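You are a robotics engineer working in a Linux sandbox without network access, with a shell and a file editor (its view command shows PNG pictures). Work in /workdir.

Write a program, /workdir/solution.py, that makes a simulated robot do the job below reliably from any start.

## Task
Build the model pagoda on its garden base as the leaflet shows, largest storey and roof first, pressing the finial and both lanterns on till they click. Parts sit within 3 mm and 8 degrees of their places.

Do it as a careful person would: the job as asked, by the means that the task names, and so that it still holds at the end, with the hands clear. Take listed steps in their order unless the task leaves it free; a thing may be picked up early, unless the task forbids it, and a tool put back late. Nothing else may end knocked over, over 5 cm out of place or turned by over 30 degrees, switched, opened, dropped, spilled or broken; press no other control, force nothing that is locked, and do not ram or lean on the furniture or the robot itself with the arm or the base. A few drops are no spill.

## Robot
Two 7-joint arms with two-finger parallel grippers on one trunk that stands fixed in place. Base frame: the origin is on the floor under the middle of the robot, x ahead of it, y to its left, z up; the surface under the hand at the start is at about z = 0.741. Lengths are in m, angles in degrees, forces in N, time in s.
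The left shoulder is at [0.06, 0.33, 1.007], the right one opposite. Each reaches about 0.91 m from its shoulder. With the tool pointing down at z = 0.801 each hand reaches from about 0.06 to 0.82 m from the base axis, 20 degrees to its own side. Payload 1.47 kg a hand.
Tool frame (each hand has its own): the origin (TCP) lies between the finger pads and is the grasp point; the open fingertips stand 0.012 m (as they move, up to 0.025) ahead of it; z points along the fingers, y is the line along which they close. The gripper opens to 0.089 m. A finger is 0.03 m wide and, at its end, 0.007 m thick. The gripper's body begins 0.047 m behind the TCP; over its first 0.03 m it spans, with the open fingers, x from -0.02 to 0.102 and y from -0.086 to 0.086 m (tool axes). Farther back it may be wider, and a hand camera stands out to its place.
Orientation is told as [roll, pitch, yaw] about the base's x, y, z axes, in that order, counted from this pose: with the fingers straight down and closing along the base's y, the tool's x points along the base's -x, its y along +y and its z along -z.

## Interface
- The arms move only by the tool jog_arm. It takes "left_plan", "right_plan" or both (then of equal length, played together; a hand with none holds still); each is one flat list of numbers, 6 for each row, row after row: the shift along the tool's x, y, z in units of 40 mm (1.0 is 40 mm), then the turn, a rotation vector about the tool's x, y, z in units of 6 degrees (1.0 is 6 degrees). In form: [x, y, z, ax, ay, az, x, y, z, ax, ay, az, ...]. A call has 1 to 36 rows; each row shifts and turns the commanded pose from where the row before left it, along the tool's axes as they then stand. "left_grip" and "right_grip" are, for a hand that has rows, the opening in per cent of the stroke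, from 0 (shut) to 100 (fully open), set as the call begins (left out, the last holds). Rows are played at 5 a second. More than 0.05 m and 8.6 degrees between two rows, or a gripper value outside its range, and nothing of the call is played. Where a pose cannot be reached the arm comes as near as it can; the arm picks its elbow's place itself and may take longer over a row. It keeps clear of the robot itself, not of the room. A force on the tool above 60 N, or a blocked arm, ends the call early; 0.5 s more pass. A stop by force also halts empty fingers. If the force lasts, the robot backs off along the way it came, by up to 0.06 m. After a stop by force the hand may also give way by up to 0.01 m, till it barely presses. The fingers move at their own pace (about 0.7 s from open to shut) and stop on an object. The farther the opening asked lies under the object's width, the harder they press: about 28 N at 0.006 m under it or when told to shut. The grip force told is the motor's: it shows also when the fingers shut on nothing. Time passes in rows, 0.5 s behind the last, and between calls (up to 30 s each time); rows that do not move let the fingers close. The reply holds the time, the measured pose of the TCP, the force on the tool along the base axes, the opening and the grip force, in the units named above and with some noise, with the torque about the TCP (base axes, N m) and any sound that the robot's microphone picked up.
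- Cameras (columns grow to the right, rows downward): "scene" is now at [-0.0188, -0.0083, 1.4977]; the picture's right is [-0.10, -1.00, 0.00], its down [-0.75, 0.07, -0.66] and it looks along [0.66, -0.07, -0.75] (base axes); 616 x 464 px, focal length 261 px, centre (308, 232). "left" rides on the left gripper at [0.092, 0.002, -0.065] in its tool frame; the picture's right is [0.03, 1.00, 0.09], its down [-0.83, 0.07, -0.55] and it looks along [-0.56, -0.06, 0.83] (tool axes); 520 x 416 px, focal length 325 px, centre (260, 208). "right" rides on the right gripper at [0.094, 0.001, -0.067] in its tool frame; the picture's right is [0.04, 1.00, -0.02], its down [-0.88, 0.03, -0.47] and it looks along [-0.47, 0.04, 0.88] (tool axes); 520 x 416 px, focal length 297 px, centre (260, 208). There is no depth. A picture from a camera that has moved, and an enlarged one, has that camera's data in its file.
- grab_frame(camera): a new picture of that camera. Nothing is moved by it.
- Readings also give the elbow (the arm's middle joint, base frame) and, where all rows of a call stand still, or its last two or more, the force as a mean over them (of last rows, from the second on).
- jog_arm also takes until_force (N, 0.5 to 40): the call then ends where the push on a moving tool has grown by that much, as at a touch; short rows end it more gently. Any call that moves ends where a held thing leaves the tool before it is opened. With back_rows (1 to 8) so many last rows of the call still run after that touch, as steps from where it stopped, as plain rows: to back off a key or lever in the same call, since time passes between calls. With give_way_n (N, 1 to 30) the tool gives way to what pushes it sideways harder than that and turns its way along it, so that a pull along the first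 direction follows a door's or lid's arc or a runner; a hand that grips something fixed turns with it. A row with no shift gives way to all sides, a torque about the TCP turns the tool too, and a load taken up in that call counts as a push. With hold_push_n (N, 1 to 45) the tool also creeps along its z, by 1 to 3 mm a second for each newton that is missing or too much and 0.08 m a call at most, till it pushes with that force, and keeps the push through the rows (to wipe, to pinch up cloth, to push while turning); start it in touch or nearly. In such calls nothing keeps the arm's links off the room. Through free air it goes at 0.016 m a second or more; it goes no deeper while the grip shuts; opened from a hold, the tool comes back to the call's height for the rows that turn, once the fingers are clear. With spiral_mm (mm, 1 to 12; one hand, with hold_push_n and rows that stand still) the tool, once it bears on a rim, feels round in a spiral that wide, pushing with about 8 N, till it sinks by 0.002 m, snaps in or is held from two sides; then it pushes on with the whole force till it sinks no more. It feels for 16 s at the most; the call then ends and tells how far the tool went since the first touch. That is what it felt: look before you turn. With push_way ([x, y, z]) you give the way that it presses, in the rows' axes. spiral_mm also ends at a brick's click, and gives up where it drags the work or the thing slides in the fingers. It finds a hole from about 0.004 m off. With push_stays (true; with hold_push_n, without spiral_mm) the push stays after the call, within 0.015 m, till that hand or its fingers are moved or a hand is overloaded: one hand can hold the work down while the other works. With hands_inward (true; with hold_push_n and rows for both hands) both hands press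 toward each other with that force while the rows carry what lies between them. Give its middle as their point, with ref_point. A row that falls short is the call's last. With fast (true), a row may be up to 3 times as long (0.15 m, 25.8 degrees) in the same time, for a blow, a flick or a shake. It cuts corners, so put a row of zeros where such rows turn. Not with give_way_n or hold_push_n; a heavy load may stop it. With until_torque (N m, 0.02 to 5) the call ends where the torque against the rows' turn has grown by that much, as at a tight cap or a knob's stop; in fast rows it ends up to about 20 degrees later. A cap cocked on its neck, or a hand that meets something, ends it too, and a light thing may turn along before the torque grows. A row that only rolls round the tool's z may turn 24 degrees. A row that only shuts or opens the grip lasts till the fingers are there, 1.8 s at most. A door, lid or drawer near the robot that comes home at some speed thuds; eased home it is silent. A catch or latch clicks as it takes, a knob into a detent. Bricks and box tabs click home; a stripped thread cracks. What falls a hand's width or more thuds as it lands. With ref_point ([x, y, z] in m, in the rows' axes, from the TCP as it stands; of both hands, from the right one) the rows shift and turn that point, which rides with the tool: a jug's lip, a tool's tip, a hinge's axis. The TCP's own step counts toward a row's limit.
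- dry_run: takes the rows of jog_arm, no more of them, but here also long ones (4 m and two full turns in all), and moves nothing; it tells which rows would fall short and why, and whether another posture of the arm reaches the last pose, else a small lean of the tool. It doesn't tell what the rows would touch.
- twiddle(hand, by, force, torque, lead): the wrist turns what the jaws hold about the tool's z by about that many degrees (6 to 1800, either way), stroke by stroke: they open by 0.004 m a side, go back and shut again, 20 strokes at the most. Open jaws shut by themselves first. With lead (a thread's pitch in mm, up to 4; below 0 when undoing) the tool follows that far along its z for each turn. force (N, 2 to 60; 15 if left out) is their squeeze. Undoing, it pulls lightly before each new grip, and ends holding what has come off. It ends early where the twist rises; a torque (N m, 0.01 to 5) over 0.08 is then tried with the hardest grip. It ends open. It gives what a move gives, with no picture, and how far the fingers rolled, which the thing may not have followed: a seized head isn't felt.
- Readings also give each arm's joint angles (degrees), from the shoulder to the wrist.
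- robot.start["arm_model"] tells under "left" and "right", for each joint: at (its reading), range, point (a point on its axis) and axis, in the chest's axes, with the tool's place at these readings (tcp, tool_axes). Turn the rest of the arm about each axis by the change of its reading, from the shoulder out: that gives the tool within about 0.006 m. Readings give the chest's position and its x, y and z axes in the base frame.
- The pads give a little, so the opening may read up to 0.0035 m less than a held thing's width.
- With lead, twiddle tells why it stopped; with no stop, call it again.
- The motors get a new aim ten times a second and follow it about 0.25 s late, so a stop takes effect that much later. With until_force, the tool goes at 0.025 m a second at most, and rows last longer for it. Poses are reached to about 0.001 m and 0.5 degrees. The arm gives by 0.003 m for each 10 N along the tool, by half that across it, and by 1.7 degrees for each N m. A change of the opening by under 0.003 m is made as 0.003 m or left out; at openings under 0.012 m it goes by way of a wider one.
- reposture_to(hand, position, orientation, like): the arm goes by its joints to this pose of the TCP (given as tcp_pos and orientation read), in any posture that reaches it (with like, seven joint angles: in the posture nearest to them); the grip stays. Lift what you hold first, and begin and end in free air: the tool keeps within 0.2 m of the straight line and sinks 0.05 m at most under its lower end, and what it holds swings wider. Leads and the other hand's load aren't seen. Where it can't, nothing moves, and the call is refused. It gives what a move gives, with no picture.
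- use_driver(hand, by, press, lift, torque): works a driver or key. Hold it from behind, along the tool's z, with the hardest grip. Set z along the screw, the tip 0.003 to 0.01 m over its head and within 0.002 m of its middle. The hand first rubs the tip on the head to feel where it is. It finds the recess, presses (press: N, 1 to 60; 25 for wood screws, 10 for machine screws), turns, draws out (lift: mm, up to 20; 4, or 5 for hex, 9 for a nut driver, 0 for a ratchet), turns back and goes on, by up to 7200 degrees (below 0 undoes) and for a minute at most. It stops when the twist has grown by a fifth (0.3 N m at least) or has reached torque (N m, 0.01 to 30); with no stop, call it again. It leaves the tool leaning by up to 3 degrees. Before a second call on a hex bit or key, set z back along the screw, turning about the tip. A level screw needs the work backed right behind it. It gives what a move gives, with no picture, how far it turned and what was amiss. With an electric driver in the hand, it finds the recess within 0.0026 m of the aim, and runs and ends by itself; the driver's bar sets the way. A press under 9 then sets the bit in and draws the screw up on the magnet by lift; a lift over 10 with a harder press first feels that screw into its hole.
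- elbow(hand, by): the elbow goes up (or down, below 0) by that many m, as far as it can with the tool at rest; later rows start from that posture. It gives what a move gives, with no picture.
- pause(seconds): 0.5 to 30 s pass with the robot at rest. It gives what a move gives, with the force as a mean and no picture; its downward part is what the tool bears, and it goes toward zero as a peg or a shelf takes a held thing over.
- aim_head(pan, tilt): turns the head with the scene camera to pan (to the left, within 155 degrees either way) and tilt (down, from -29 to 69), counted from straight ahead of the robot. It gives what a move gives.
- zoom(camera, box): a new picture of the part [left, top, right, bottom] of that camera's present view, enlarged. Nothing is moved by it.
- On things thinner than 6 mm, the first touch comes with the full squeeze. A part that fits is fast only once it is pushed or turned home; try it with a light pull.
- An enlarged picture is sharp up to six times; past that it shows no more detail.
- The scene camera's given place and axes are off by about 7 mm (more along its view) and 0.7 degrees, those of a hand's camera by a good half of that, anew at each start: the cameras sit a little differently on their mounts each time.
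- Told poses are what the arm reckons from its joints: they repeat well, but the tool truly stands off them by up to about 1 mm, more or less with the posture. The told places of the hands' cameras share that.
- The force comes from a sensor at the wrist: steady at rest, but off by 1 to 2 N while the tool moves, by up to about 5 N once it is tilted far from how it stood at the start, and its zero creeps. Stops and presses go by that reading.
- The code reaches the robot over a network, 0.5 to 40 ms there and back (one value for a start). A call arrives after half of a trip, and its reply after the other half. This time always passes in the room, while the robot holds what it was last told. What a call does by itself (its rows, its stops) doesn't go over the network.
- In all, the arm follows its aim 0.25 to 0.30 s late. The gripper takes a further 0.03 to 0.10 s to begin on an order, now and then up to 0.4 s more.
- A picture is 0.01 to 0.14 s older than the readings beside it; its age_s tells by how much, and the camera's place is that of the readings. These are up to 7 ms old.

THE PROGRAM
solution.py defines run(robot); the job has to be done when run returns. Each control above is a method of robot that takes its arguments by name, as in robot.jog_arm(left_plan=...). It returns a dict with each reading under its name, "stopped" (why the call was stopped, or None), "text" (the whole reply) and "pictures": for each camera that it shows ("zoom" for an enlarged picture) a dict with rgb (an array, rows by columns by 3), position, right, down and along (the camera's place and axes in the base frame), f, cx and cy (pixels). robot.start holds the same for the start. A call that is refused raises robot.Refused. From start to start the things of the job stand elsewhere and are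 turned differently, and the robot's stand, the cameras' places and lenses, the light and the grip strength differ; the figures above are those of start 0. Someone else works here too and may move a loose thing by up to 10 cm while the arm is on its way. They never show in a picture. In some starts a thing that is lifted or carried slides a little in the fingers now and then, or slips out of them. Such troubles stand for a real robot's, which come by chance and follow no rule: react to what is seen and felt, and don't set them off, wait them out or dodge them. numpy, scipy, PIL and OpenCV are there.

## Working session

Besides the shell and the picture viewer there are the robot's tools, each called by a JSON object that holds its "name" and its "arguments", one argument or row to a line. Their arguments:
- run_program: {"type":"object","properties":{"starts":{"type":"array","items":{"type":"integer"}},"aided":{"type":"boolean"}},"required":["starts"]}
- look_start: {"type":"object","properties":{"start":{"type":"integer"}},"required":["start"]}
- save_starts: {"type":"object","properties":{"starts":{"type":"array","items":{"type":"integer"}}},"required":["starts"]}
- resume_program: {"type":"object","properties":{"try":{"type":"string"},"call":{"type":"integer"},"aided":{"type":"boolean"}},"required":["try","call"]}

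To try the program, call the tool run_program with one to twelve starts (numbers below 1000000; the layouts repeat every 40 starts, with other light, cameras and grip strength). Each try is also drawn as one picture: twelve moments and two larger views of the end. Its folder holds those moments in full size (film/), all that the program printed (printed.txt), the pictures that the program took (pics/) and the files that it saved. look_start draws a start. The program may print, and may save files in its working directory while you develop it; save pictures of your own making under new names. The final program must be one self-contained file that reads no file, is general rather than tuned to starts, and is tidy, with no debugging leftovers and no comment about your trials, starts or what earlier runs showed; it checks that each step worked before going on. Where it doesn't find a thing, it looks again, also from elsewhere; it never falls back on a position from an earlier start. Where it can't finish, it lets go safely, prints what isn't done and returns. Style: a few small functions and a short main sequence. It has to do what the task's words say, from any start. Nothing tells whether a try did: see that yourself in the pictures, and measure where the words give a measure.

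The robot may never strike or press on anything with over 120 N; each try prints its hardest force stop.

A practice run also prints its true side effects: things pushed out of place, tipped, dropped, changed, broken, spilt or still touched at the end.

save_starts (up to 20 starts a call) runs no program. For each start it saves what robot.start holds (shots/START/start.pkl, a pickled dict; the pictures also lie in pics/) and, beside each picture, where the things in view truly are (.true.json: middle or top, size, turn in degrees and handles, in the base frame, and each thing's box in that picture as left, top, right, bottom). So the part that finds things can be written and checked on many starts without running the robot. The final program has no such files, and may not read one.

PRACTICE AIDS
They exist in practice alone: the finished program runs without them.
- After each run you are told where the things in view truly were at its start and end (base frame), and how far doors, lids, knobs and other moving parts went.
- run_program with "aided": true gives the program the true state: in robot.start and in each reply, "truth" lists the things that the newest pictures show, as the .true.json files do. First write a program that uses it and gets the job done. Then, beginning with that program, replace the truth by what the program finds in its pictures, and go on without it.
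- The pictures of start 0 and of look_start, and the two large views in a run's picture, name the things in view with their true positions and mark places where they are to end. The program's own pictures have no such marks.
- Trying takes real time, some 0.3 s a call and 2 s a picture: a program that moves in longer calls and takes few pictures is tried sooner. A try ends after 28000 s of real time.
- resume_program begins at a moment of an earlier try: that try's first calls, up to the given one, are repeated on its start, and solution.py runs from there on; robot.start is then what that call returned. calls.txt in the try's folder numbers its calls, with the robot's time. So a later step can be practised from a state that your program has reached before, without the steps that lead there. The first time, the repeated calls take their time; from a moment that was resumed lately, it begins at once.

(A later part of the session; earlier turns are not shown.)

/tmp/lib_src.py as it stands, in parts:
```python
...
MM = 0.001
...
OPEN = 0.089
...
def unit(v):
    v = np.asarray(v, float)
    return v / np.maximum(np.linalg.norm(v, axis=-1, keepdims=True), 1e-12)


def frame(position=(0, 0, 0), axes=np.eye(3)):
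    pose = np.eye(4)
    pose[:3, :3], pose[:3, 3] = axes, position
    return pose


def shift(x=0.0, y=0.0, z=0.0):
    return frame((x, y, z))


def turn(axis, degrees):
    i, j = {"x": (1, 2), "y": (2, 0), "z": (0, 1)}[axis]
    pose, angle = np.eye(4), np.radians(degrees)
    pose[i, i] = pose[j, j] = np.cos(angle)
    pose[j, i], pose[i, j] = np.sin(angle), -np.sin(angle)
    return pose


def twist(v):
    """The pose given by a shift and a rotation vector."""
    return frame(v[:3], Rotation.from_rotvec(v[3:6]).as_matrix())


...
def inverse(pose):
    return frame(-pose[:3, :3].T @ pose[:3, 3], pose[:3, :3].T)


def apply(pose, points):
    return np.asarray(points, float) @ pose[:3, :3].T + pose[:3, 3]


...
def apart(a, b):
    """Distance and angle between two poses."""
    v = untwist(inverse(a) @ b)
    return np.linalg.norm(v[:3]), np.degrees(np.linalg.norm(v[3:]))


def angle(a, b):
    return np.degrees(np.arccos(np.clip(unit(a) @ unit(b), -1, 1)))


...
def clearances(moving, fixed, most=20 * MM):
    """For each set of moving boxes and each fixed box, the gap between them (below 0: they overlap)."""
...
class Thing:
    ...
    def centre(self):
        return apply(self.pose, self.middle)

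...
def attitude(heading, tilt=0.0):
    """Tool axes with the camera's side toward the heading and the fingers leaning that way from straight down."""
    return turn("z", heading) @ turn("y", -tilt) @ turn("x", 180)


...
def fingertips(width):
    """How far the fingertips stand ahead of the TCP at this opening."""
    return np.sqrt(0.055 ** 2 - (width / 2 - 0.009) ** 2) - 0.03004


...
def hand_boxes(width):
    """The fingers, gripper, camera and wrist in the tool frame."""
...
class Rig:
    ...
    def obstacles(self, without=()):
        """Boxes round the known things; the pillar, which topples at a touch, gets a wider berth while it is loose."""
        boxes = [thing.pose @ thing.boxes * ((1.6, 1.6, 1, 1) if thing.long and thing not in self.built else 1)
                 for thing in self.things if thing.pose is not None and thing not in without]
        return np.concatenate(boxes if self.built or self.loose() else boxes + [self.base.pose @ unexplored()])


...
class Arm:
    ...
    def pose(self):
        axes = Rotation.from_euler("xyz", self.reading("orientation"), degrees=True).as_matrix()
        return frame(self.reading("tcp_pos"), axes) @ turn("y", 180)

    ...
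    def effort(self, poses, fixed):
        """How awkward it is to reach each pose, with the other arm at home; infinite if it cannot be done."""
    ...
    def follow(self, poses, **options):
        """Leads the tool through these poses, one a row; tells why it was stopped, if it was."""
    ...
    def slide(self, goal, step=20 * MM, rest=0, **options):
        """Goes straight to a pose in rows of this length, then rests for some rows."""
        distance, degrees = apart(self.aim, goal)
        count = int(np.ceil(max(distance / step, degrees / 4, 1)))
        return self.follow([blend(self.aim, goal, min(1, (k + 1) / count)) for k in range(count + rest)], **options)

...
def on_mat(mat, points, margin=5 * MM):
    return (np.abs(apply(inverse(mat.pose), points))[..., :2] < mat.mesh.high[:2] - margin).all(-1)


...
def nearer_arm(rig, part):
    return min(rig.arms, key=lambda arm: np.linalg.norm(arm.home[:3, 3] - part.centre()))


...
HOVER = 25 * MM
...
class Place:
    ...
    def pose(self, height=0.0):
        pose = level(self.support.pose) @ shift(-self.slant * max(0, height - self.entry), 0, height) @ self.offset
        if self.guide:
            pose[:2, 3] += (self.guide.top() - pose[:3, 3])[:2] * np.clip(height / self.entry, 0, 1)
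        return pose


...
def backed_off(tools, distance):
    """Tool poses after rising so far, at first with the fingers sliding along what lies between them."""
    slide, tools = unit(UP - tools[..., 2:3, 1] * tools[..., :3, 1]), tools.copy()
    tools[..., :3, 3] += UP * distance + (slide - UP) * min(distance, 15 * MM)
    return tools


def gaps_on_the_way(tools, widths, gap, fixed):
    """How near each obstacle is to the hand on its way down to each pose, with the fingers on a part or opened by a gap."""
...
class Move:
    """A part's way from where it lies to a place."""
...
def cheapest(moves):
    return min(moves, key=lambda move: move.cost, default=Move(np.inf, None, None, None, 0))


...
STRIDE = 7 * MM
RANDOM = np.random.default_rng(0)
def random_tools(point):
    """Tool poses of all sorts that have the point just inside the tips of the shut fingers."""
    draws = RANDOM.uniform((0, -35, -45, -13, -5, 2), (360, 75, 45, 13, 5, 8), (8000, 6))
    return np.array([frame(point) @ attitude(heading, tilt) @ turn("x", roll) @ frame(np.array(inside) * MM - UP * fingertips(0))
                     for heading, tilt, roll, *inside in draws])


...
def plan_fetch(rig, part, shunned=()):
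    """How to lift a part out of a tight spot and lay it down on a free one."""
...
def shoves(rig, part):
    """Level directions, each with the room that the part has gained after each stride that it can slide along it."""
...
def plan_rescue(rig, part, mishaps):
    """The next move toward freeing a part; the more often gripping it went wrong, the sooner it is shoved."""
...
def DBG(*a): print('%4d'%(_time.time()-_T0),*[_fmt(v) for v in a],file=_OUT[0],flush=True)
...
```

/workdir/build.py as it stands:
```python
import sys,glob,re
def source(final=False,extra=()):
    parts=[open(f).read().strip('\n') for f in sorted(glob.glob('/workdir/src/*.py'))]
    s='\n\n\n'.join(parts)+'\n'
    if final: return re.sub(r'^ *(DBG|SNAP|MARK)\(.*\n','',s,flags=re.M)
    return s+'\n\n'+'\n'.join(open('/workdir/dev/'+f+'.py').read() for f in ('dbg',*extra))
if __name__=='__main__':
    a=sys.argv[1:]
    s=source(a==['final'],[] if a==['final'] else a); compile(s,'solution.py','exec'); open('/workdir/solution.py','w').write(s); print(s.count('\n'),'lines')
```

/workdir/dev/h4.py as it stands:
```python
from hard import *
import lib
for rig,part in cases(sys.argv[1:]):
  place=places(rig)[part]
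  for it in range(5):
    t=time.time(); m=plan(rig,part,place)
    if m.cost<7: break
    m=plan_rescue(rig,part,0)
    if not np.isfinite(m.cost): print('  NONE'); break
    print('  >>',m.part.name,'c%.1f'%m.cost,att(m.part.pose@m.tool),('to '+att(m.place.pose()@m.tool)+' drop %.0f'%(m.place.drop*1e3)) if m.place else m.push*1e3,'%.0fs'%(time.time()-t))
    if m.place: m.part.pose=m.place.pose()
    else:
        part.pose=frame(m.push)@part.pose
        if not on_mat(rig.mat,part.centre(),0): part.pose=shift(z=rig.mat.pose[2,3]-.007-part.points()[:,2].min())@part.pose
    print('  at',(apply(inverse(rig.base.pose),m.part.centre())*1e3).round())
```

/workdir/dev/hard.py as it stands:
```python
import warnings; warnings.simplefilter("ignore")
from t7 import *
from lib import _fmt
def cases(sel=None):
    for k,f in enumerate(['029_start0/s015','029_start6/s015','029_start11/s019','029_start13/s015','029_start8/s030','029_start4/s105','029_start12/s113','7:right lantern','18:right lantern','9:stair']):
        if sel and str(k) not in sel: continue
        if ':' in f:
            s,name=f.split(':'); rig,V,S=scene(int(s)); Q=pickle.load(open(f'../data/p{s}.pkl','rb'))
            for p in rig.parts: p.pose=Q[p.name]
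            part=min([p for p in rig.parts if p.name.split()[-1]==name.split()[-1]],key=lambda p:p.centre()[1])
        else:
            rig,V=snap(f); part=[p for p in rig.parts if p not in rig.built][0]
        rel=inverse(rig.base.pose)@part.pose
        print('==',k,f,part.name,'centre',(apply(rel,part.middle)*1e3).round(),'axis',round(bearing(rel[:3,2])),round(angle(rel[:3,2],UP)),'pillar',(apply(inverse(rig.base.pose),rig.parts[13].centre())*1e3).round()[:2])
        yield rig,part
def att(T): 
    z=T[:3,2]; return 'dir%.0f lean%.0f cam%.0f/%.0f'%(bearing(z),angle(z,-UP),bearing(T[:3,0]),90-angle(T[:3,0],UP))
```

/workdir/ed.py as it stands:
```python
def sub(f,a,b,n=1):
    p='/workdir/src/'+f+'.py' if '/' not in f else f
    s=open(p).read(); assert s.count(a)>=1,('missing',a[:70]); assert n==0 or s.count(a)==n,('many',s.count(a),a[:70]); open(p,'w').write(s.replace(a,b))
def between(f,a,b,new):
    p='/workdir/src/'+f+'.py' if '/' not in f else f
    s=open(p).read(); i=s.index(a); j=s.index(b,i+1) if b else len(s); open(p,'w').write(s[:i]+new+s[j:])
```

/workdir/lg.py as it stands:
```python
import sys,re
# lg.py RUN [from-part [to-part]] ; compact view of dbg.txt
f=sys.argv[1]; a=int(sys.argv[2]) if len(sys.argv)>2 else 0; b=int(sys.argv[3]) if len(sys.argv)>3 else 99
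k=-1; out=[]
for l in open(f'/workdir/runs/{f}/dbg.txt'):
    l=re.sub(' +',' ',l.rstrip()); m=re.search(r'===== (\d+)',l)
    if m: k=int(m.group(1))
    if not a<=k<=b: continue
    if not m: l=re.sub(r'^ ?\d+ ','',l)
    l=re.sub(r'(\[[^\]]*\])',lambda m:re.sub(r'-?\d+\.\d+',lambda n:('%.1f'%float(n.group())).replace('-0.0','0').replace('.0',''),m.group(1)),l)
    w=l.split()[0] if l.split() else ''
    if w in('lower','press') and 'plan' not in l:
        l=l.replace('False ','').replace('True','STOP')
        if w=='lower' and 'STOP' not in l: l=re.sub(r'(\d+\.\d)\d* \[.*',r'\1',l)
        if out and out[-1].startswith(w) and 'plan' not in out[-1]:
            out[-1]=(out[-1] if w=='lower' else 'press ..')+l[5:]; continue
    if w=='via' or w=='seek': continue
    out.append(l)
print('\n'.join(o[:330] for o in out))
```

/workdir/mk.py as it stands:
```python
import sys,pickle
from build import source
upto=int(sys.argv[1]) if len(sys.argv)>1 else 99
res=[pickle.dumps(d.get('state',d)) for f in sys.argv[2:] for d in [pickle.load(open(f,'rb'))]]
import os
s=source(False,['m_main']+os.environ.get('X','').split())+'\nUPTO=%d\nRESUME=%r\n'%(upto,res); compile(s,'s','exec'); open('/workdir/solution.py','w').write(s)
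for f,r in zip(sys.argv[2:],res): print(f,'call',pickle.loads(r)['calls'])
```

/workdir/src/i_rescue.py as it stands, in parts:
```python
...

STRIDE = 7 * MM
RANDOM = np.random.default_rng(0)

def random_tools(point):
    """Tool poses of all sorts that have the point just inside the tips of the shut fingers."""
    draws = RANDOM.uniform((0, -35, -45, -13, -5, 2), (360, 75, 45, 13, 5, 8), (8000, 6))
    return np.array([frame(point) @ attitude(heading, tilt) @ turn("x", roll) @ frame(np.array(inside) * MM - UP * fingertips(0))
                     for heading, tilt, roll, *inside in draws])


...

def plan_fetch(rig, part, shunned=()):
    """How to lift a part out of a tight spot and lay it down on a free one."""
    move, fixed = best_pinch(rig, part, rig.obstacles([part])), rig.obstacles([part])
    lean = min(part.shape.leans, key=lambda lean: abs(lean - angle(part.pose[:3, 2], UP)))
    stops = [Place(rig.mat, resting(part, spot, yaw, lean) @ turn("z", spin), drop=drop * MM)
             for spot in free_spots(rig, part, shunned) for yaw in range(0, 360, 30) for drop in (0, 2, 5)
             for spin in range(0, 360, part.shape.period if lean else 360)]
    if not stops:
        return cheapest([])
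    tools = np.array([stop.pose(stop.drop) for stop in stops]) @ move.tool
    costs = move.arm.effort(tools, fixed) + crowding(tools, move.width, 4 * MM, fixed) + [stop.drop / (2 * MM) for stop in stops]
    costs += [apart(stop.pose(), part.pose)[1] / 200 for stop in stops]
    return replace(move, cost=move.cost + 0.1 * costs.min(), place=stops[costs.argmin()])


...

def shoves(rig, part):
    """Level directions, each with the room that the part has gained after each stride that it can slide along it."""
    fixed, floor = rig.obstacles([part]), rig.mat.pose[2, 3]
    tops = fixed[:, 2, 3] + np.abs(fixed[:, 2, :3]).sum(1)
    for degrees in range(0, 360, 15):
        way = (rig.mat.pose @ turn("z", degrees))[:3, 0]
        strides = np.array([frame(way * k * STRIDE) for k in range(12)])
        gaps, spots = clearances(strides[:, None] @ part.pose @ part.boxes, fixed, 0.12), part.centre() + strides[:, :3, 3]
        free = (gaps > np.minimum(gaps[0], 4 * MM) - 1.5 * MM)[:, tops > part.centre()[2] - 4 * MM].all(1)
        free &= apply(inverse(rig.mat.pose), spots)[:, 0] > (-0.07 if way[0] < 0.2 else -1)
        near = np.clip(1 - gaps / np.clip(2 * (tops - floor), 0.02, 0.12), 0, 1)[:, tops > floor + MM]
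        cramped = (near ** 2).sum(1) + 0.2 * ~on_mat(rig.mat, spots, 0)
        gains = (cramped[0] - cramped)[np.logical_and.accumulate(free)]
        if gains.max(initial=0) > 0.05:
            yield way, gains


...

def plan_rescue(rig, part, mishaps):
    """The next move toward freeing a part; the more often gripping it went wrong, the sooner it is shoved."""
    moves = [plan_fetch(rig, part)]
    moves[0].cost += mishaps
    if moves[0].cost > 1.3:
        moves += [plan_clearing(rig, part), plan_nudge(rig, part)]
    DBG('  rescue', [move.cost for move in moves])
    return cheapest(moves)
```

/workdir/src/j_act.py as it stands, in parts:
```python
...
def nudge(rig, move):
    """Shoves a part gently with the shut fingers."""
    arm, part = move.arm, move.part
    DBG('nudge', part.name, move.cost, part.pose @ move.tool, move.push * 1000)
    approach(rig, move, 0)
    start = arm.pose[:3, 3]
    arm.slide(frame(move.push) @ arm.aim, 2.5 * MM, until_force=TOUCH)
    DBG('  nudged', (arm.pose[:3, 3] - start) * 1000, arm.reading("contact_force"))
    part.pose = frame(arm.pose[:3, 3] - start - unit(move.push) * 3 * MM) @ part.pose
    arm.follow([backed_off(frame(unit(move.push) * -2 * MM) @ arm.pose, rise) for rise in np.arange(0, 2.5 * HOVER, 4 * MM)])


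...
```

```bash
cd /workdir && python3 - <<'E'
from ed import *
between('i_rescue','def random_tools(','def plan_fetch(','''def by_trial(point, judge):
    """The best of many tool poses with the point between the fingertips, after some rounds of small changes to the good
    ones. The judge tells which of them it keeps, with the room that each leaves, its cost and one more finding."""
    draws, tip = RANDOM.uniform((0, -35, -45, -13, -5, 2), (360, 75, 45, 13, 5, 8), (8000, 6)), shift(z=fingertips(0))
    tools = [frame(point) @ attitude(heading, tilt) @ turn("x", roll) @ frame(np.array(inside) * MM) @ inverse(tip)
             for heading, tilt, roll, *inside in draws]
    for spread in (2, 1.4, 1, 0.6, 0.3, 0):
        tools, room, costs, findings = judge(np.array(tools))
        costs = costs + np.interp(room / MM, (-50, 1, 4), (102, 1, 0))
        k, *_ = good = np.argsort(costs)[:60]
        best = costs[k] if room[k] > 0.3 * MM else np.inf, tools[k], findings[k]
        changes = RANDOM.normal(size=(len(good), 25, 6)) * np.repeat([MM, 0.05], 3) * spread * (np.arange(25) > 0)[:, None]
        tools = [tool @ tip @ twist(change) @ inverse(tip) for tool, some in zip(tools[good], changes) for change in some]
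    DBG('  trial', best[0], 'room', room[k] * 1000, findings[k] * 1000)
    return best


def best_pinch(rig, part, fixed):
    """Any hold, at two nearly opposite points, that will do to lift a part from among these obstacles."""
    arm, points = nearer_arm(rig, part), np.linspace(*part.points()[part.mesh.edges.T], 16).reshape(-1, 3)
    points = points[np.unique(np.round(points / (1.3 * MM)), axis=0, return_index=True)[1]]

    def centred(tool):
        x, y, z = apply(inverse(tool), points).T
        inset = np.minimum(15 * MM - np.abs(x), fingertips(min(np.ptp(y), OPEN)) - z)
        low, high = y[inset > -MM].min(initial=-MM), y[inset > -MM].max(initial=MM)
        a, b = ((x + 1j * z)[(inset > 1.8 * MM) & (np.abs(y - end) < 0.3 * MM)] for end in (low, high))
        skew = np.abs(a[:, None] - b).min(initial=1) / (high - low) + (high - low > OPEN - 15 * MM)
        return skew, tool @ shift(y=(low + high) / 2), min(high - low, OPEN)

    def judge(tools):
        holds = sorted(map(centred, tools), key=first)
        skews, tools, widths = map(np.array, zip(holds[0], *(hold for hold in holds if hold[0] < 0.3)))
        return tools, gaps_on_the_way(tools, widths, 2 * MM, fixed).min(1), arm.effort(tools, fixed) + 4 * skews, widths

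    cost, tool, width = by_trial(part.centre(), judge)
    return Move(cost, part, arm, inverse(part.pose) @ tool, width)


''')
between('i_rescue','def shoves(','def plan_rescue(','''def gains_along(rig, part, way):
    """How much nearer a part comes to more room with each stride that it can slide this way."""
    fixed, floor = rig.obstacles([part]), rig.mat.pose[2, 3]
    tops, strides = fixed[:, 2, 3] + np.abs(fixed[:, 2, :3]).sum(1), np.array([frame(way * k * STRIDE) for k in range(10)])
    gaps, spots = clearances(strides[:, None] @ part.pose @ part.boxes, fixed, 0.12), part.centre() + strides[:, :3, 3]
    free = (gaps > np.minimum(gaps[0], 4 * MM) - 1.5 * MM)[:, tops > part.centre()[2] - 4 * MM].all(1)
    free &= apply(inverse(rig.mat.pose), spots)[:, 0] > (-0.07 if way[0] < 0.2 else -1)
    near = np.clip(1 - gaps / np.clip(2 * (tops - floor), 0.02, 0.12), 0, 1)[:, tops > floor + MM]
    cramped = (near ** 2).sum(1) + 0.2 * ~on_mat(rig.mat, spots, 0)
    counts = 1 + np.flatnonzero(np.logical_and.accumulate(free[1:]))
    return np.maximum.accumulate(((cramped[0] - cramped[counts]) / counts)[::-1])[::-1] * counts


def best_shove(rig, part, way, gains):
    """How the shut fingers can come down behind a part and shove it this way, and how far."""
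    arm, fixed = nearer_arm(rig, part), rig.obstacles([part])

    def judge(tools):
        x, y, z = ((part.centre() - tools[:, None, :3, 3]) @ tools[:, :3, :3])[:, 0].T
        tools = tools[(np.abs(x) < 13.5 * MM) & (np.abs(y) < 5.5 * MM) & (z < fingertips(0) - 1.5 * MM)]
        starts, touching = frame(way * ((part.points() - part.centre()) @ way).min()) @ tools, np.ones(len(tools), bool)
        while touching.any():
            starts[touching] = frame(-way * 2.5 * MM) @ starts[touching]
            touching[touching] = gaps_on_the_way(starts[touching], 0, 0, part.pose @ part.boxes).min(1) < 0.5 * MM
        rooms = np.tile(gaps_on_the_way(starts, 0, 0, fixed).min(1), (len(gains), 1))
        for k in range(len(gains)):
            going = rooms[k] > (-5 * MM if k < 2 else 0)
            moved = frame(way * (k + 1) * STRIDE) @ starts[going, None] @ hand_boxes(0)
            rooms[k:, going] = np.minimum(rooms[k, going], clearances(moved, fixed, 4 * MM).min(1))
        last = np.maximum((rooms > MM).sum(0) - 1, 1)
        costs = 0.8 + 0.4 / np.maximum(gains[last], 0.01) + arm.effort(tools, fixed)
        return tools, rooms[last, range(len(last))], costs, np.c_[(starts - tools)[:, :3, 3] @ way, (last + 1) * STRIDE]

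    cost, tool, (start, length) = by_trial(part.centre(), judge)
    return Move(cost, part, arm, inverse(part.pose) @ frame(way * start) @ tool, 0, push=way * length)


def plan_nudge(rig, part):
    """The best shove along any of a few unlike ways that promise a part more room."""
    ways, moves = [(rig.mat.pose @ turn("z", degrees))[:3, 0] for degrees in range(0, 360, 15)], []
    for way, gains in sorted(((way, gains_along(rig, part, way)) for way in ways), key=lambda one: -one[1].max(initial=0)):
        if gains[1:].max(initial=0) > 0.1 and len(moves) < 3 and all(angle(way, move.push) > 50 for move in moves):
            moves.append(best_shove(rig, part, way, gains))
    return cheapest(moves)


''')
sub('i_rescue','STRIDE = 7 * MM','STRIDE = 9 * MM')
sub('j_act','''    arm.follow([backed_off(frame(unit(move.push) * -2 * MM) @ arm.pose, rise) for rise in np.arange(0, 2.5 * HOVER, 4 * MM)])
''','''    arm.slide(frame(-unit(move.push) * 2 * MM) @ arm.pose)
    arm.slide(shift(z=2.5 * HOVER) @ arm.pose, 4 * MM)
''')
E
cd dev; (python3 h4.py 0 1 2 3 4 > /tmp/a.txt 2>&1 & python3 h4.py 5 6 7 8 9 >/tmp/b.txt 2>&1; wait); cat /tmp/a.txt /tmp/b.txt | grep -v via
```

```text
== 0 029_start0/s015 right lantern centre [  70. -382.    9.] axis -112 86 pillar [  35. -387.]
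   4   plan right lantern inf [inf inf] [0.41 0.41]
   7   trial 1.680 room 1.243 34.085
  10   trial 1.593 room 1.506 34.078
  18   trial 2.104 room 3.077 [-35.12 81.00]
  25   trial 2.019 room 4.000 [-30.24 54.00]
  30   trial inf room -16.209 [-21.35 18.00]
  30   rescue [1.89 inf 2.02]
  >> right lantern c1.9 dir-112 lean19 cam-176/8 to dir-150 lean19 cam146/8 drop 2 31s
  at [  39. -180.   10.]
  35   plan right lantern 1.437 [inf 1.31] [0.41 0.41]
== 1 029_start6/s015 right lantern centre [  96. -318.    2.] axis -92 86 pillar [  12. -388.]
  40   plan right lantern inf [inf inf] [0.41 0.41]
  43   trial 0.744 room 2.579 37.609
  43   rescue [0.76]
  >> right lantern c0.8 dir-3 lean49 cam7/49 to dir-1 lean19 cam3/19 drop 0 8s
  at [  40. -200.   10.]
  48   plan right lantern 2.011 [inf 1.16] [0.41 0.41]
== 2 029_start11/s019 right lantern centre [  77. -386.    6.] axis -158 69 pillar [  36. -375.]
  54   plan right lantern inf [inf inf] [0.41 0.41]
  57   trial 2.468 room 0.589 19.689
  60   trial 2.111 room 0.756 19.686
  68   trial 2.006 room 3.631 [-29.69 36.00]
  77   trial 2.085 room 3.421 [-29.99 36.00]
  77   rescue [2.52 inf 2.01]
  >> right lantern c2.0 dir-79 lean36 cam-148/15 [ -6.172 -35.467   0.019] 29s
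  at [  68. -420.    7.]
  83   plan right lantern 2.307 [inf 2.23] [0.41 0.41]
== 3 029_start13/s015 right lantern centre [  70. -347.    7.] axis -179 68 pillar [  36. -379.]
  88   plan right lantern inf [inf inf] [0.41 0.41]
  92   trial 0.682 room 4.039 19.584
  92   rescue [0.74]
  >> right lantern c0.7 dir-95 lean16 cam-174/3 to dir88 lean21 cam-126/-18 drop 0 9s
  at [ -39. -240.   10.]
  98   plan right lantern 1.654 [inf 1.28] [0.41 0.41]
== 4 029_start8/s030 stair centre [  -1. -395.    6.] axis -158 0 pillar [  36. -389.]
  99   plan stair inf [inf inf] [2.98 2.97]
 102   trial 0.835 room 3.255 30.911
 102   rescue [0.97]
  >> stair c1.0 dir14 lean60 cam11/60 to dir43 lean60 cam41/60 drop 2 4s
  at [  39. -200.    7.]
 103   plan stair 3.455 [inf 1.18] [2.98 2.97]
== 5 029_start4/s105 finial centre [  64. -376.    8.] axis 94 92 pillar [-0.  1.]
   2   plan finial inf [inf inf] [1.24 1.17]
   5   trial 0.051 room 3.928 25.196
   5   rescue [0.09]
  >> finial c0.1 dir-3 lean21 cam18/19 to dir-7 lean21 cam14/19 drop 0 6s
  at [ -41. -260.    7.]
   7   plan finial 2.684 [inf 1.60] [1.24 1.17]
== 6 029_start12/s113 finial centre [  99. -399.   -0.] axis 99 92 pillar [0. 0.]
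  10   plan finial inf [inf inf] [1.36 1.06]
  13   trial 1.445 room 0.859 25.005
  16   trial 1.482 room 0.884 25.113
  22   trial 6.906 room 0.529 [-16.31 18.00]
  22   rescue [1.49 inf 6.91]
  >> finial c1.5 dir-6 lean51 cam-10/51 to dir3 lean22 cam15/21 drop 0 15s
  at [ -41. -160.    7.]
  25   plan finial 2.907 [3.06 1.71] [1.36 1.06]
== 7 7:right lantern right lantern centre [  89. -325.    1.] axis 117 86 pillar [   9. -375.]
  31   plan right lantern inf [inf inf] [0.40 0.40]
  34   trial 0.587 room 2.616 19.725
  35   rescue [0.62]
  >> right lantern c0.6 dir-36 lean52 cam-42/52 to dir-2 lean52 cam-10/52 drop 0 9s
  at [ -39. -280.    9.]
  40   plan right lantern 1.413 [1.23 1.40] [0.40 0.40]
== 8 18:right lantern right lantern centre [  95. -395.    2.] axis -82 86 pillar [  39. -370.]
  44   plan right lantern inf [inf inf] [0.40 0.40]
  47   trial inf room -3.636 20.892
  50   trial inf room -2.458 38.849
  58   trial 3.976 room 2.640 [-35.55 36.00]
  68   trial 2.928 room 4.000 [-44.24 36.00]
  68   rescue [inf inf 2.93]
  >> right lantern c2.9 dir67 lean29 cam80/28 [-2.781 35.892  0.016] 28s
  at [  95. -359.    3.]
  73   plan right lantern inf [inf inf] [0.40 0.40]
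  76   trial inf room -3.476 17.959
  79   trial inf room -3.645 20.677
  82   trial 2.114 room 0.499 13.781
  92   trial 3.883 room 2.480 [-34.24 27.00]
  92   rescue [inf inf 3.88]
  >> right lantern c3.9 dir87 lean30 cam163/9 [-2.086 26.919  0.012] 24s
  at [  95. -332.    3.]
  97   plan right lantern inf [inf inf] [0.40 0.40]
 101   trial inf room -2.007 34.914
 104   trial inf room -2.061 35.111
 107   trial 0.012 room 5.573 16.609
 116   trial 2.926 room 3.675 [-31.74 45.00]
 116   rescue [inf inf 2.93]
  >> right lantern c2.9 dir-61 lean47 cam-135/16 [-3.477 44.865  0.02 ] 25s
  at [  95. -287.    3.]
 121   plan right lantern inf [inf inf] [0.40 0.40]
 125   trial 0.548 room 2.745 39.797
 125   rescue [0.59]
  >> right lantern c0.6 dir1 lean55 cam1/55 to dir23 lean54 cam23/54 drop 0 9s
  at [ -42. -340.   10.]
 130   plan right lantern inf [1.99 1.21] [0.40 0.40]
== 9 9:stair stair centre [  23. -437.    0.] axis -86 7 pillar [  36. -387.]
 151   plan stair inf [inf inf] [2.81 2.80]
 153   trial inf room -0.623 35.172
 156   trial 0.425 room 3.049 32.954
 159   trial inf room -0.732 13.262
 165   trial inf room -3.571 [-28.10 18.00]
 171   trial inf room -5.201 [-23.20 18.00]
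 171   rescue [inf inf inf]
  NONE
```

```bash
cd /workdir && python3 - <<'E'
from ed import *
sub('i_rescue','''        k, *_ = good = np.argsort(costs)[:60]
''','''        k, *_ = order = np.argsort(costs)
        good = order[np.sort(np.unique(np.round(3 * tools[order, :3, :2]), axis=0, return_index=True)[1])[:int(10 + 60 * spread)]]
''')
sub('i_rescue','for spread in (2, 1.4, 1, 0.6, 0.3, 0):','for spread in (2, 1.5, 1.2, 0.9, 0.6, 0.4, 0.2, 0):')
E
cd dev; (python3 h4.py 9 2 0 > /tmp/a.txt 2>&1 & python3 h4.py 8 >/tmp/b.txt 2>&1; wait); cat /tmp/a.txt /tmp/b.txt
```

```text
== 0 029_start0/s015 right lantern centre [  70. -382.    9.] axis -112 86 pillar [  35. -387.]
   5   plan right lantern inf [inf inf] [0.41 0.41]
   8   trial 1.678 room 1.227 34.097
  12   trial 1.720 room 1.070 34.089
  21   trial 2.345 room 4.000 [-27.62 27.00]
  30   trial 2.093 room 4.000 [-32.74 54.00]
  37   trial inf room -15.726 [-18.85 18.00]
  37   rescue [1.86 inf 2.09]
  >> right lantern c1.9 dir-116 lean19 cam-177/9 to dir-119 lean36 cam-122/36 drop 0 38s
  at [  39. -260.   10.]
  43   plan right lantern 2.721 [inf 1.05] [0.41 0.41]
== 2 029_start11/s019 right lantern centre [  77. -386.    6.] axis -158 69 pillar [  36. -375.]
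  49   plan right lantern inf [inf inf] [0.41 0.41]
  53   trial 2.126 room 0.751 19.674
  57   trial 2.371 room 0.645 19.660
  68   trial 2.028 room 4.000 [-29.69 27.00]
  79   trial 2.100 room 3.419 [-32.49 36.00]
  79   rescue [2.19 inf 2.03]
  >> right lantern c2.0 dir-72 lean33 cam-144/11 [ -4.629 -26.6     0.014] 36s
  at [  70. -412.    7.]
  85   plan right lantern 2.342 [inf 2.29] [0.41 0.41]
== 9 9:stair stair centre [  23. -437.    0.] axis -86 7 pillar [  36. -387.]
  86   plan stair inf [inf inf] [2.81 2.80]
  89   trial 0.917 room 1.773 28.911
  89   rescue [0.96]
  >> stair c1.0 dir-14 lean47 cam-39/45 to dir6 lean50 cam-7/49 drop 0 4s
  at [  40. -140.    7.]
  91   plan stair 3.074 [3.01 1.70] [2.81 2.80]
== 8 18:right lantern right lantern centre [  95. -395.    2.] axis -82 86 pillar [  39. -370.]
   5   plan right lantern inf [inf inf] [0.40 0.40]
   9   trial inf room -2.876 39.312
  13   trial inf room -3.070 20.906
  23   trial 3.964 room 2.761 [-35.55 36.00]
  35   trial 2.931 room 4.000 [-41.74 36.00]
  35   rescue [inf inf 2.93]
  >> right lantern c2.9 dir66 lean29 cam81/28 [-2.781 35.892  0.016] 35s
  at [  95. -359.    3.]
  40   plan right lantern inf [inf inf] [0.40 0.40]
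  44   trial inf room -3.413 18.129
  48   trial inf room -3.568 18.019
  59   trial 3.237 room 2.475 [-34.24 81.00]
  59   rescue [inf inf 3.24]
  >> right lantern c3.2 dir-79 lean41 cam-150/16 [-6.258 80.758  0.036] 24s
  at [  95. -278.    3.]
  64   plan right lantern inf [inf inf] [0.40 0.40]
  69   trial 0.251 room 3.721 39.861
  69   rescue [0.29]
  >> right lantern c0.3 dir4 lean52 cam1/52 to dir26 lean51 cam23/51 drop 0 10s
  at [ -42. -340.   10.]
  74   plan right lantern inf [1.99 1.21] [0.40 0.40]
  77   via <695.3 -41.7 743.6 y4.4 t0.0> inf
  78   via <676.0 -43.2 752.4 y4.4 t86.0> inf
  80   via <714.6 -40.2 752.4 y-175.6 t86.0> 3.468
  83   via <575.5 209.8 743.6 y4.4 t0.0> inf
  85   via <556.3 208.3 752.4 y4.4 t86.0> 2.982
  87   via <594.8 211.3 752.4 y-175.6 t86.0> 4.197
  90   via <623.3 -147.6 743.6 y4.4 t0.0> inf
  92   via <604.0 -149.1 752.4 y4.4 t86.0> 2.474
  94   via <642.6 -146.1 752.4 y-175.6 t86.0> 3.351
```

```bash
cd /workdir && python3 - <<'E'
from ed import *
sub('i_rescue','''    costs += [apart(stop.pose(), part.pose)[1] / 200 for stop in stops]''','''    costs += [apart(stop.pose(), part.pose)[1] / 400 + abs(stop.offset[1, 2]) for stop in stops]''')
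E
python3 mk.py 3
```

```text
(no output)
```

{"name": "run_program", "arguments": {
  "starts": [0,6,11,8,18,9],
  "aided": true
}}

```text
start 0: the program ran to its end; ended at 926 s after 535 calls; force stops 0; side effects: the hand isn't clear of pg stairs; picture: runs/031_start0/film.png
truly, at the start (base frame, m): pagoda storey middle [0.498, -0.298, 0.768], turned -157.0 degrees; pagoda roof middle [0.626, 0.167, 0.759], turned -92.0 degrees; pagoda storey middle [0.518, -0.208, 0.764], turned -113.0 degrees; pagoda roof middle [0.493, 0.228, 0.759], turned -138.0 degrees; pagoda storey middle [0.495, -0.496, 0.764], turned -69.0 degrees; pagoda roof middle [0.623, 0.055, 0.759], turned -3.0 degrees; pagoda storey middle [0.532, -0.354, 0.764], turned 94.0 degrees; pagoda roof middle [0.645, 0.291, 0.759], turned -1.0 degrees; pagoda storey middle [0.587, -0.233, 0.764], turned 33.0 degrees; pagoda roof middle [0.497, 0.105, 0.759], turned 92.0 degrees; heart pillar middle [0.645, -0.481, 0.88], turned -116.0 degrees; spire block middle [0.562, -0.281, 0.754], turned 86.0 degrees; ringed spire middle [0.564, -0.495, 0.768], turned -72.0 degrees; stone stair middle [0.642, -0.191, 0.755], turned -154.0 degrees; spire finial middle [0.664, -0.566, 0.747], turned 87.0 degrees; stone lantern middle [0.643, -0.306, 0.767], turned -148.0 degrees
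truly, at the end (base frame, m): pagoda storey middle [0.498, -0.298, 0.768], turned -157.0 degrees; pagoda roof middle [0.626, 0.167, 0.759], turned -92.0 degrees; pagoda storey middle [0.518, -0.208, 0.764], turned -113.0 degrees; pagoda roof middle [0.623, 0.055, 0.759], turned -3.0 degrees; pagoda storey middle [0.532, -0.354, 0.764], turned 94.0 degrees; pagoda storey middle [0.587, -0.233, 0.764], turned 33.0 degrees; pagoda roof middle [0.497, 0.105, 0.759], turned 92.0 degrees; spire block middle [0.562, -0.281, 0.754], turned 86.0 degrees; ringed spire middle [0.564, -0.495, 0.768], turned -72.0 degrees; stone stair middle [0.565, -0.093, 0.765], turned -91.0 degrees; stone lantern middle [0.532, -0.044, 0.781], turned -136.0 degrees; stone lantern middle [0.531, -0.14, 0.781], turned -174.0 degrees; garden base middle [0.592, -0.093, 0.763], turned -91.0 degrees; green craft board middle [0.572, -0.093, 0.759], turned -91.0 degrees; calculator plus button middle [0.736, -0.019, 0.757], slid to -0.0 (shut 0.0, open 0.002); calculator equals button middle [0.735, 0.008, 0.757], slid to -0.0 (shut 0.0, open 0.002)
truly, parts that move: wind-up radio crank turns from 0 (shut) to 360 (open) degrees: -0 at the start, -0 to -0 on the way, -0 at the end; calculator plus button slides from 0 (shut) to 2 (open) mm: -0 at the start, -0 to -0 on the way, -0 at the end; calculator equals button slides from 0 (shut) to 2 (open) mm: -0 at the start, -0 to -0 on the way, -0 at the end

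start 6: the program ran to its end; ended at 473 s after 390 calls; force stops 0; side effects: the hand isn't clear of pg lantern2; picture: runs/031_start6/film.png
truly, at the start (base frame, m): pagoda storey middle [0.475, -0.308, 0.759], turned 144.0 degrees; pagoda roof middle [0.645, 0.126, 0.749], turned -175.0 degrees; pagoda storey middle [0.508, -0.223, 0.755], turned 161.0 degrees; pagoda roof middle [0.64, 0.015, 0.749], turned 2.0 degrees; pagoda storey middle [0.464, -0.449, 0.755], turned -116.0 degrees; pagoda roof middle [0.489, 0.073, 0.749], turned -37.0 degrees; pagoda storey middle [0.47, -0.387, 0.755], turned -97.0 degrees; pagoda roof middle [0.523, 0.191, 0.749], turned 9.0 degrees; pagoda storey middle [0.57, -0.235, 0.755], turned 161.0 degrees; pagoda roof middle [0.656, 0.256, 0.749], turned 152.0 degrees; heart pillar middle [0.592, -0.509, 0.869], turned -68.0 degrees; spire block middle [0.551, -0.339, 0.745], turned 84.0 degrees; ringed spire middle [0.432, -0.497, 0.758], turned 137.0 degrees; stone stair middle [0.53, -0.496, 0.746], turned 118.0 degrees; spire finial middle [0.566, -0.434, 0.751], turned -44.0 degrees; stone lantern middle [0.605, -0.351, 0.758], turned -39.0 degrees
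truly, at the end (base frame, m): pagoda storey middle [0.475, -0.308, 0.758], turned 144.0 degrees; pagoda roof middle [0.645, 0.126, 0.749], turned -175.0 degrees; pagoda storey middle [0.508, -0.223, 0.755], turned 161.0 degrees; pagoda roof middle [0.64, 0.015, 0.749], turned 2.0 degrees; pagoda roof middle [0.489, 0.073, 0.749], turned -37.0 degrees; pagoda storey middle [0.555, 0.003, 0.755], turned 176.0 degrees; spire block middle [0.551, -0.339, 0.745], turned 84.0 degrees; stone stair middle [0.56, -0.117, 0.756], turned -94.0 degrees; stone lantern middle [0.531, -0.068, 0.771], turned -19.0 degrees; stone lantern middle [0.524, -0.162, 0.771], turned -68.0 degrees; garden base middle [0.587, -0.119, 0.754], turned -94.0 degrees; green craft board middle [0.568, -0.118, 0.75], turned -94.0 degrees; calculator plus button middle [0.751, -0.021, 0.748], slid to -0.0 (shut 0.0, open 0.002); shop receipt middle [0.784, -0.118, 0.733], its own corners [[0.724, -0.088, 0.732], [0.724, -0.148, 0.733], [0.844, -0.148, 0.732], [0.844, -0.088, 0.733]], 100% lying open; calculator equals button middle [0.753, 0.006, 0.748], slid to -0.0 (shut 0.0, open 0.002); calculator minus button middle [0.776, -0.022, 0.748], slid to -0.0 (shut 0.0, open 0.002)
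truly, parts that move: calculator plus button slides from 0 (shut) to 2 (open) mm: -0 at the start, -0 to -0 on the way, -0 at the end; calculator equals button slides from 0 (shut) to 2 (open) mm: -0 at the start, -0 to -0 on the way, -0 at the end; calculator minus button slides from 0 (shut) to 2 (open) mm: -0 at the start, -0 to -0 on the way, -0 at the end

start 11: the program ran to its end; ended at 421 s after 336 calls; force stops 0; side effects: none; picture: runs/031_start11/film.png
truly, at the start (base frame, m): pagoda storey middle [0.544, -0.361, 0.763], turned -151.0 degrees; pagoda roof middle [0.576, 0.234, 0.754], turned 92.0 degrees; pagoda storey middle [0.481, -0.214, 0.76], turned 114.0 degrees; pagoda roof middle [0.585, 0.118, 0.754], turned 89.0 degrees; pagoda storey middle [0.494, -0.123, 0.76], turned -70.0 degrees; pagoda roof middle [0.464, 0.282, 0.754], turned 67.0 degrees; pagoda storey middle [0.503, -0.303, 0.76], turned 142.0 degrees; pagoda roof middle [0.573, 0.34, 0.754], turned -179.0 degrees; pagoda storey middle [0.548, -0.116, 0.76], turned -177.0 degrees; pagoda roof middle [0.477, 0.167, 0.754], turned 102.0 degrees; heart pillar middle [0.655, -0.382, 0.872], turned -96.0 degrees; spire block middle [0.577, -0.181, 0.75], turned 175.0 degrees; ringed spire middle [0.476, -0.391, 0.763], turned -75.0 degrees; stone stair middle [0.657, -0.226, 0.751], turned 157.0 degrees; spire finial middle [0.628, -0.369, 0.751], turned 3.0 degrees; stone lantern middle [0.609, -0.227, 0.753], turned 163.0 degrees
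truly, at the end (base frame, m): pagoda storey middle [0.544, -0.361, 0.763], turned -151.0 degrees; pagoda roof middle [0.576, 0.234, 0.754], turned 92.0 degrees; pagoda storey middle [0.481, -0.214, 0.76], turned 114.0 degrees; pagoda roof middle [0.585, 0.118, 0.754], turned 89.0 degrees; pagoda roof middle [0.464, 0.282, 0.754], turned 67.0 degrees; pagoda storey middle [0.503, -0.303, 0.76], turned 142.0 degrees; pagoda roof middle [0.573, 0.34, 0.754], turned -179.0 degrees; pagoda roof middle [0.477, 0.167, 0.754], turned 102.0 degrees; heart pillar middle [0.655, -0.382, 0.872], turned -96.0 degrees; ringed spire middle [0.476, -0.391, 0.763], turned -75.0 degrees; stone stair middle [0.657, -0.226, 0.751], turned 157.0 degrees; spire finial middle [0.628, -0.369, 0.751], turned 4.0 degrees; stone lantern middle [0.807, -0.49, 0.746], turned 173.0 degrees; folded glasses middle [0.607, -0.619, 0.758], turned 38.0 degrees; wind-up radio crank middle [0.567, 0.5, 0.836], turned to -0.0 degrees (shut 0.0, open 360.0); bunch of keys middle [0.43, 0.51, 0.74], turned 10.0 degrees
truly, parts that move: wind-up radio crank turns from 0 (shut) to 360 (open) degrees: -0 at the start, -0 to -0 on the way, -0 at the end

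start 8: the program ran to its end; ended at 446 s after 351 calls; force stops 0; side effects: the hand isn't clear of pg stairs; picture: runs/031_start8/film.png
truly, at the start (base frame, m): pagoda storey middle [0.512, -0.244, 0.772], turned -20.0 degrees; pagoda roof middle [0.677, 0.216, 0.763], turned 98.0 degrees; pagoda storey middle [0.498, -0.393, 0.768], turned 159.0 degrees; pagoda roof middle [0.55, 0.297, 0.763], turned -36.0 degrees; pagoda storey middle [0.547, -0.152, 0.768], turned 164.0 degrees; pagoda roof middle [0.687, 0.086, 0.763], turned 103.0 degrees; pagoda storey middle [0.527, -0.308, 0.768], turned -8.0 degrees; pagoda roof middle [0.553, 0.138, 0.763], turned 77.0 degrees; pagoda storey middle [0.599, -0.166, 0.768], turned -134.0 degrees; pagoda roof middle [0.7, 0.332, 0.763], turned -163.0 degrees; heart pillar middle [0.657, -0.436, 0.884], turned -19.0 degrees; spire block middle [0.591, -0.221, 0.758], turned 18.0 degrees; ringed spire middle [0.668, -0.153, 0.772], turned 31.0 degrees; stone stair middle [0.619, -0.439, 0.759], turned 116.0 degrees; stone lantern middle [0.658, -0.256, 0.771], turned -159.0 degrees; stone lantern middle [0.645, -0.368, 0.762], turned 22.0 degrees
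truly, at the end (base frame, m): pagoda storey middle [0.512, -0.244, 0.772], turned -20.0 degrees; pagoda roof middle [0.677, 0.216, 0.763], turned 98.0 degrees; pagoda storey middle [0.547, -0.152, 0.768], turned 164.0 degrees; pagoda roof middle [0.687, 0.086, 0.763], turned 103.0 degrees; pagoda storey middle [0.527, -0.308, 0.768], turned -8.0 degrees; pagoda roof middle [0.553, 0.138, 0.763], turned 77.0 degrees; pagoda storey middle [0.599, -0.166, 0.768], turned -134.0 degrees; heart pillar middle [0.657, -0.436, 0.884], turned -19.0 degrees; spire block middle [0.591, -0.221, 0.758], turned 18.0 degrees; stone stair middle [0.604, -0.041, 0.769], turned -94.0 degrees; stone lantern middle [0.574, 0.009, 0.785], turned -152.0 degrees; stone lantern middle [0.567, -0.087, 0.785], turned 61.0 degrees; garden base middle [0.631, -0.044, 0.767], turned -94.0 degrees; green craft board middle [0.612, -0.042, 0.763], turned -95.0 degrees; calculator plus button middle [0.776, 0.054, 0.761], slid to -0.0 (shut 0.0, open 0.002); calculator equals button middle [0.778, 0.081, 0.761], slid to -0.0 (shut 0.0, open 0.002)
truly, parts that move: calculator plus button slides from 0 (shut) to 2 (open) mm: -0 at the start, -0 to -0 on the way, -0 at the end; calculator equals button slides from 0 (shut) to 2 (open) mm: -0 at the start, -0 to -0 on the way, -0 at the end

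start 18: the program ran to its end; ended at 908 s after 806 calls; force stops 0; side effects: the hand isn't clear of pg lantern1; picture: runs/031_start18/film.png
truly, at the start (base frame, m): pagoda storey middle [0.541, -0.128, 0.764], turned 42.0 degrees; pagoda roof middle [0.646, 0.357, 0.755], turned -165.0 degrees; pagoda storey middle [0.621, -0.359, 0.758], turned 43.0 degrees; pagoda roof middle [0.521, 0.299, 0.755], turned 4.0 degrees; pagoda storey middle [0.546, -0.057, 0.761], turned 173.0 degrees; pagoda roof middle [0.516, 0.424, 0.755], turned 169.0 degrees; pagoda storey middle [0.575, -0.184, 0.761], turned 65.0 degrees; pagoda roof middle [0.666, 0.246, 0.755], turned -75.0 degrees; pagoda storey middle [0.602, -0.058, 0.761], turned -86.0 degrees; pagoda roof middle [0.656, 0.499, 0.755], turned -10.0 degrees; heart pillar middle [0.714, -0.27, 0.88], turned -54.0 degrees; spire block middle [0.635, -0.099, 0.75], turned -173.0 degrees; ringed spire middle [0.525, -0.231, 0.764], turned 46.0 degrees; stone stair middle [0.689, -0.151, 0.751], turned -152.0 degrees; spire finial middle [0.717, -0.242, 0.751], turned -41.0 degrees; stone lantern middle [0.697, -0.107, 0.763], turned -113.0 degrees
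truly, at the end (base frame, m): pagoda storey middle [0.541, -0.128, 0.764], turned 42.0 degrees; pagoda roof middle [0.646, 0.357, 0.755], turned -165.0 degrees; pagoda storey middle [0.621, -0.359, 0.758], turned 43.0 degrees; pagoda roof middle [0.521, 0.299, 0.755], turned 4.0 degrees; pagoda storey middle [0.546, -0.056, 0.761], turned 173.0 degrees; pagoda storey middle [0.575, -0.184, 0.761], turned 65.0 degrees; pagoda roof middle [0.666, 0.246, 0.755], turned -75.0 degrees; pagoda storey middle [0.603, -0.058, 0.761], turned -86.0 degrees; heart pillar middle [0.781, -0.331, 0.745], turned -60.0 degrees; spire block middle [0.635, -0.099, 0.75], turned -173.0 degrees; stone stair middle [0.597, 0.091, 0.761], turned -86.0 degrees; stone lantern middle [0.559, 0.138, 0.777], turned -103.0 degrees; stone lantern middle [0.567, 0.04, 0.777], turned -142.0 degrees; garden base middle [0.625, 0.094, 0.759], turned -86.0 degrees; green craft board middle [0.605, 0.092, 0.755], turned -85.0 degrees; calculator plus button middle [0.752, 0.213, 0.752], slid to -0.0 (shut 0.0, open 0.002)
truly, parts that move: washers drawer slides from 0 (shut) to 95 (open) mm: 0 at the start, 0 to 0 on the way, 0 at the end; spares drawer slides from 0 (shut) to 95 (open) mm: 0 at the start, 0 to 0 on the way, 0 at the end; calculator plus button slides from 0 (shut) to 2 (open) mm: -0 at the start, -0 to -0 on the way, -0 at the end

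start 9: the program ran to its end; ended at 372 s after 300 calls; force stops 0; side effects: the hand isn't clear of pg stairs; picture: runs/031_start9/film.png
truly, at the start (base frame, m): pagoda storey middle [0.493, -0.207, 0.776], turned 42.0 degrees; pagoda roof middle [0.629, 0.173, 0.766], turned -4.0 degrees; pagoda storey middle [0.47, -0.288, 0.772], turned -165.0 degrees; pagoda roof middle [0.508, 0.126, 0.766], turned -87.0 degrees; pagoda storey middle [0.52, -0.474, 0.772], turned -76.0 degrees; pagoda roof middle [0.51, 0.259, 0.766], turned 93.0 degrees; pagoda storey middle [0.475, -0.356, 0.772], turned -146.0 degrees; pagoda roof middle [0.631, 0.053, 0.766], turned -29.0 degrees; pagoda storey middle [0.563, -0.197, 0.772], turned 45.0 degrees; pagoda roof middle [0.658, 0.367, 0.763], turned 98.0 degrees; heart pillar middle [0.63, -0.469, 0.888], turned -106.0 degrees; spire block middle [0.573, -0.258, 0.762], turned -42.0 degrees; ringed spire middle [0.427, -0.492, 0.768], turned 142.0 degrees; stone stair middle [0.615, -0.518, 0.759], turned -114.0 degrees; spire finial middle [0.647, -0.513, 0.755], turned -100.0 degrees; stone lantern middle [0.655, -0.289, 0.775], turned -22.0 degrees
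truly, at the end (base frame, m): pagoda storey middle [0.493, -0.207, 0.776], turned 42.0 degrees; pagoda roof middle [0.629, 0.173, 0.766], turned -4.0 degrees; pagoda storey middle [0.47, -0.288, 0.772], turned -165.0 degrees; pagoda roof middle [0.508, 0.126, 0.766], turned -87.0 degrees; pagoda storey middle [0.52, -0.474, 0.772], turned -76.0 degrees; pagoda storey middle [0.475, -0.356, 0.772], turned -146.0 degrees; pagoda roof middle [0.631, 0.053, 0.766], turned -29.0 degrees; pagoda storey middle [0.563, -0.197, 0.772], turned 45.0 degrees; spire block middle [0.573, -0.258, 0.762], turned -42.0 degrees; stone stair middle [0.555, -0.08, 0.773], turned -92.0 degrees; stone lantern middle [0.523, -0.031, 0.789], turned -10.0 degrees; stone lantern middle [0.521, -0.127, 0.789], turned -174.0 degrees; garden base middle [0.582, -0.08, 0.771], turned -91.0 degrees; green craft board middle [0.563, -0.08, 0.767], turned -91.0 degrees; right pencil drawer middle [0.576, -0.167, 0.661], slid to 0.0425 (shut 0.0, open 0.3); calculator plus button middle [0.732, 0.027, 0.764], slid to -0.0 (shut 0.0, open 0.002)
truly, parts that move: right pencil drawer slides from 0 (shut) to 300 (open) mm: 42.5 at the start, 42.5 to 42.5 on the way, 42.5 at the end; calculator plus button slides from 0 (shut) to 2 (open) mm: -0 at the start, -0 to -0 on the way, -0 at the end
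```

```bash
cd /workdir; cat sm.sh; sh sm.sh 031 2>&1 | cut -c1-200
```

```text
for d in /workdir/runs/$1_*; do r=$(basename $d); echo "--- $r"; python3 /workdir/lg.py $r | grep -E "=====|TROUBLE|STOP|OTHER|refused|~~|gone|jumped|Error|done|pop|thud" | grep -v "lantern \[.*\] 1$" | awk '/=====/{h=$3" "$4" "$5; next}{print (h?"["h"] ":"") $0; h=""}' | cut -c1-${W:-140} | uniq -c | sed 's/^ *1 //' | head -${N:-25}; done
--- 031_start0
[3 storey 1] done 925.500
--- 031_start11
[1 right lantern] gone finial 0.192
TROUBLE the fingers do not hold the right lantern as they should
TROUBLE the right lantern is not to be found
done 421.000
--- 031_start18
[0 left lantern] ~~ 119 jog_arm heart pillar [-6. -2. 0.] 1
~~ 120 jog_arm heart pillar [3. 1. 0.] 1
[1 right lantern] gone pillar 0.159
gone finial 0.147
~~ 251 reposture_to spire finial [ 4. -1. 0.] 1
~~ 343 jog_arm heart pillar [2. 0. 0.] 1
OTHER POSTURE [4.7 30.6 0.6 113.3 -2.1 -17.8 -7.1] [37.3 51.9 8.8 67.2 14.3 44.8 -65.8] [2.8 39.8 19.5 98.4 5.3 1.7 -31.9]
TROUBLE the right arm did not get where it should: stopped (right hand): the held thing left the tool; the commanded pose is now the measure
[2 stair call] lower [0.4 -0.2] 3.3 STOP [0.7 0] 3.135 [-0.1 -0.6 -0.1] [-0.3 0.8] 3.1 [-0.1 -0.3] 3.0
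lower STOP [-0.3 -0.2] 2.923 [0.4 -0.2 0.1] [0.7 0.3] 3.0 [0.2 1] 3.4 STOP [-0.6 -1] 2.909 [0.3 -0.2 -0.1]
TROUBLE the stair does not go in
lower [0.5 0.7] 3.3 STOP [0.9 1.2] 3.434 [0.3 -0.3 0] [-0.2 0.3] 3.4 [-0.6 -0.7] 3.2
lower [0.3 0.5] 3.3 STOP [0.4 -0.1] 3.491 [0.4 -0.4 -0.1] [0.2 0.9] 3.4 [-0.9 -0.7] 3.0
lower STOP [0 0.5] 3.739 [0.3 -0.4 -0.2] [0.7 -1] 0.4
[3 storey 1] done 907.900
--- 031_start6
[1 right lantern] TROUBLE the left arm did not get where it should: stopped (left hand): the held thing left the tool; the commanded pose is
[2 stair call] lower STOP [0.7 0] 4.239 [0.5 -0.6 0.6] STOP [-0.1 -0.2] 4.563 [0.6 -0.6 0.4] STOP [-0.6 0.7] 3.738 [0.6 -0.4 0.2] STOP [0.1 
lower STOP [0.7 0.7] 4.252 [0.3 -0.6 1.2] [-0.1 -0.6] 1.6
[3 storey 1] done 472.700
--- 031_start8
[0 left lantern] lower STOP [0.2 0] 1.432 [-0.2 0.4 1]
[1 right lantern] lower STOP [0.6 0.6] 5.762 [-0.4 0.9 0.7] [-0.3 0.6] 1.5
[2 stair call] refused right <530.3 -436.3 855.9 y-38.0 t149.9> [-40.6 9.4 -3.3 152.6 -66.7 -54.2 16.8] [-3 4.1 -5.6 138.2 -54.2 26.3 78.8] 
lower STOP [-0.4 0.7] 3.145 [-0.5 0.3 1.1] [0.8 -0.2] 3.1 [0.5 0.6] 3.2 [0.4 -0.2] 1.0
[3 storey 1] done 446.100
--- 031_start9
[1 right lantern] refused right <498.6 -138.6 933.1 y28.8 t129.9> [12.4 16.2 -4.4 119.6 -27.3 28.9 -14.7] [16.9 -5.7 -3.2 158.3 -28.7 -24.4 
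[3 storey 1] done 371.800
```

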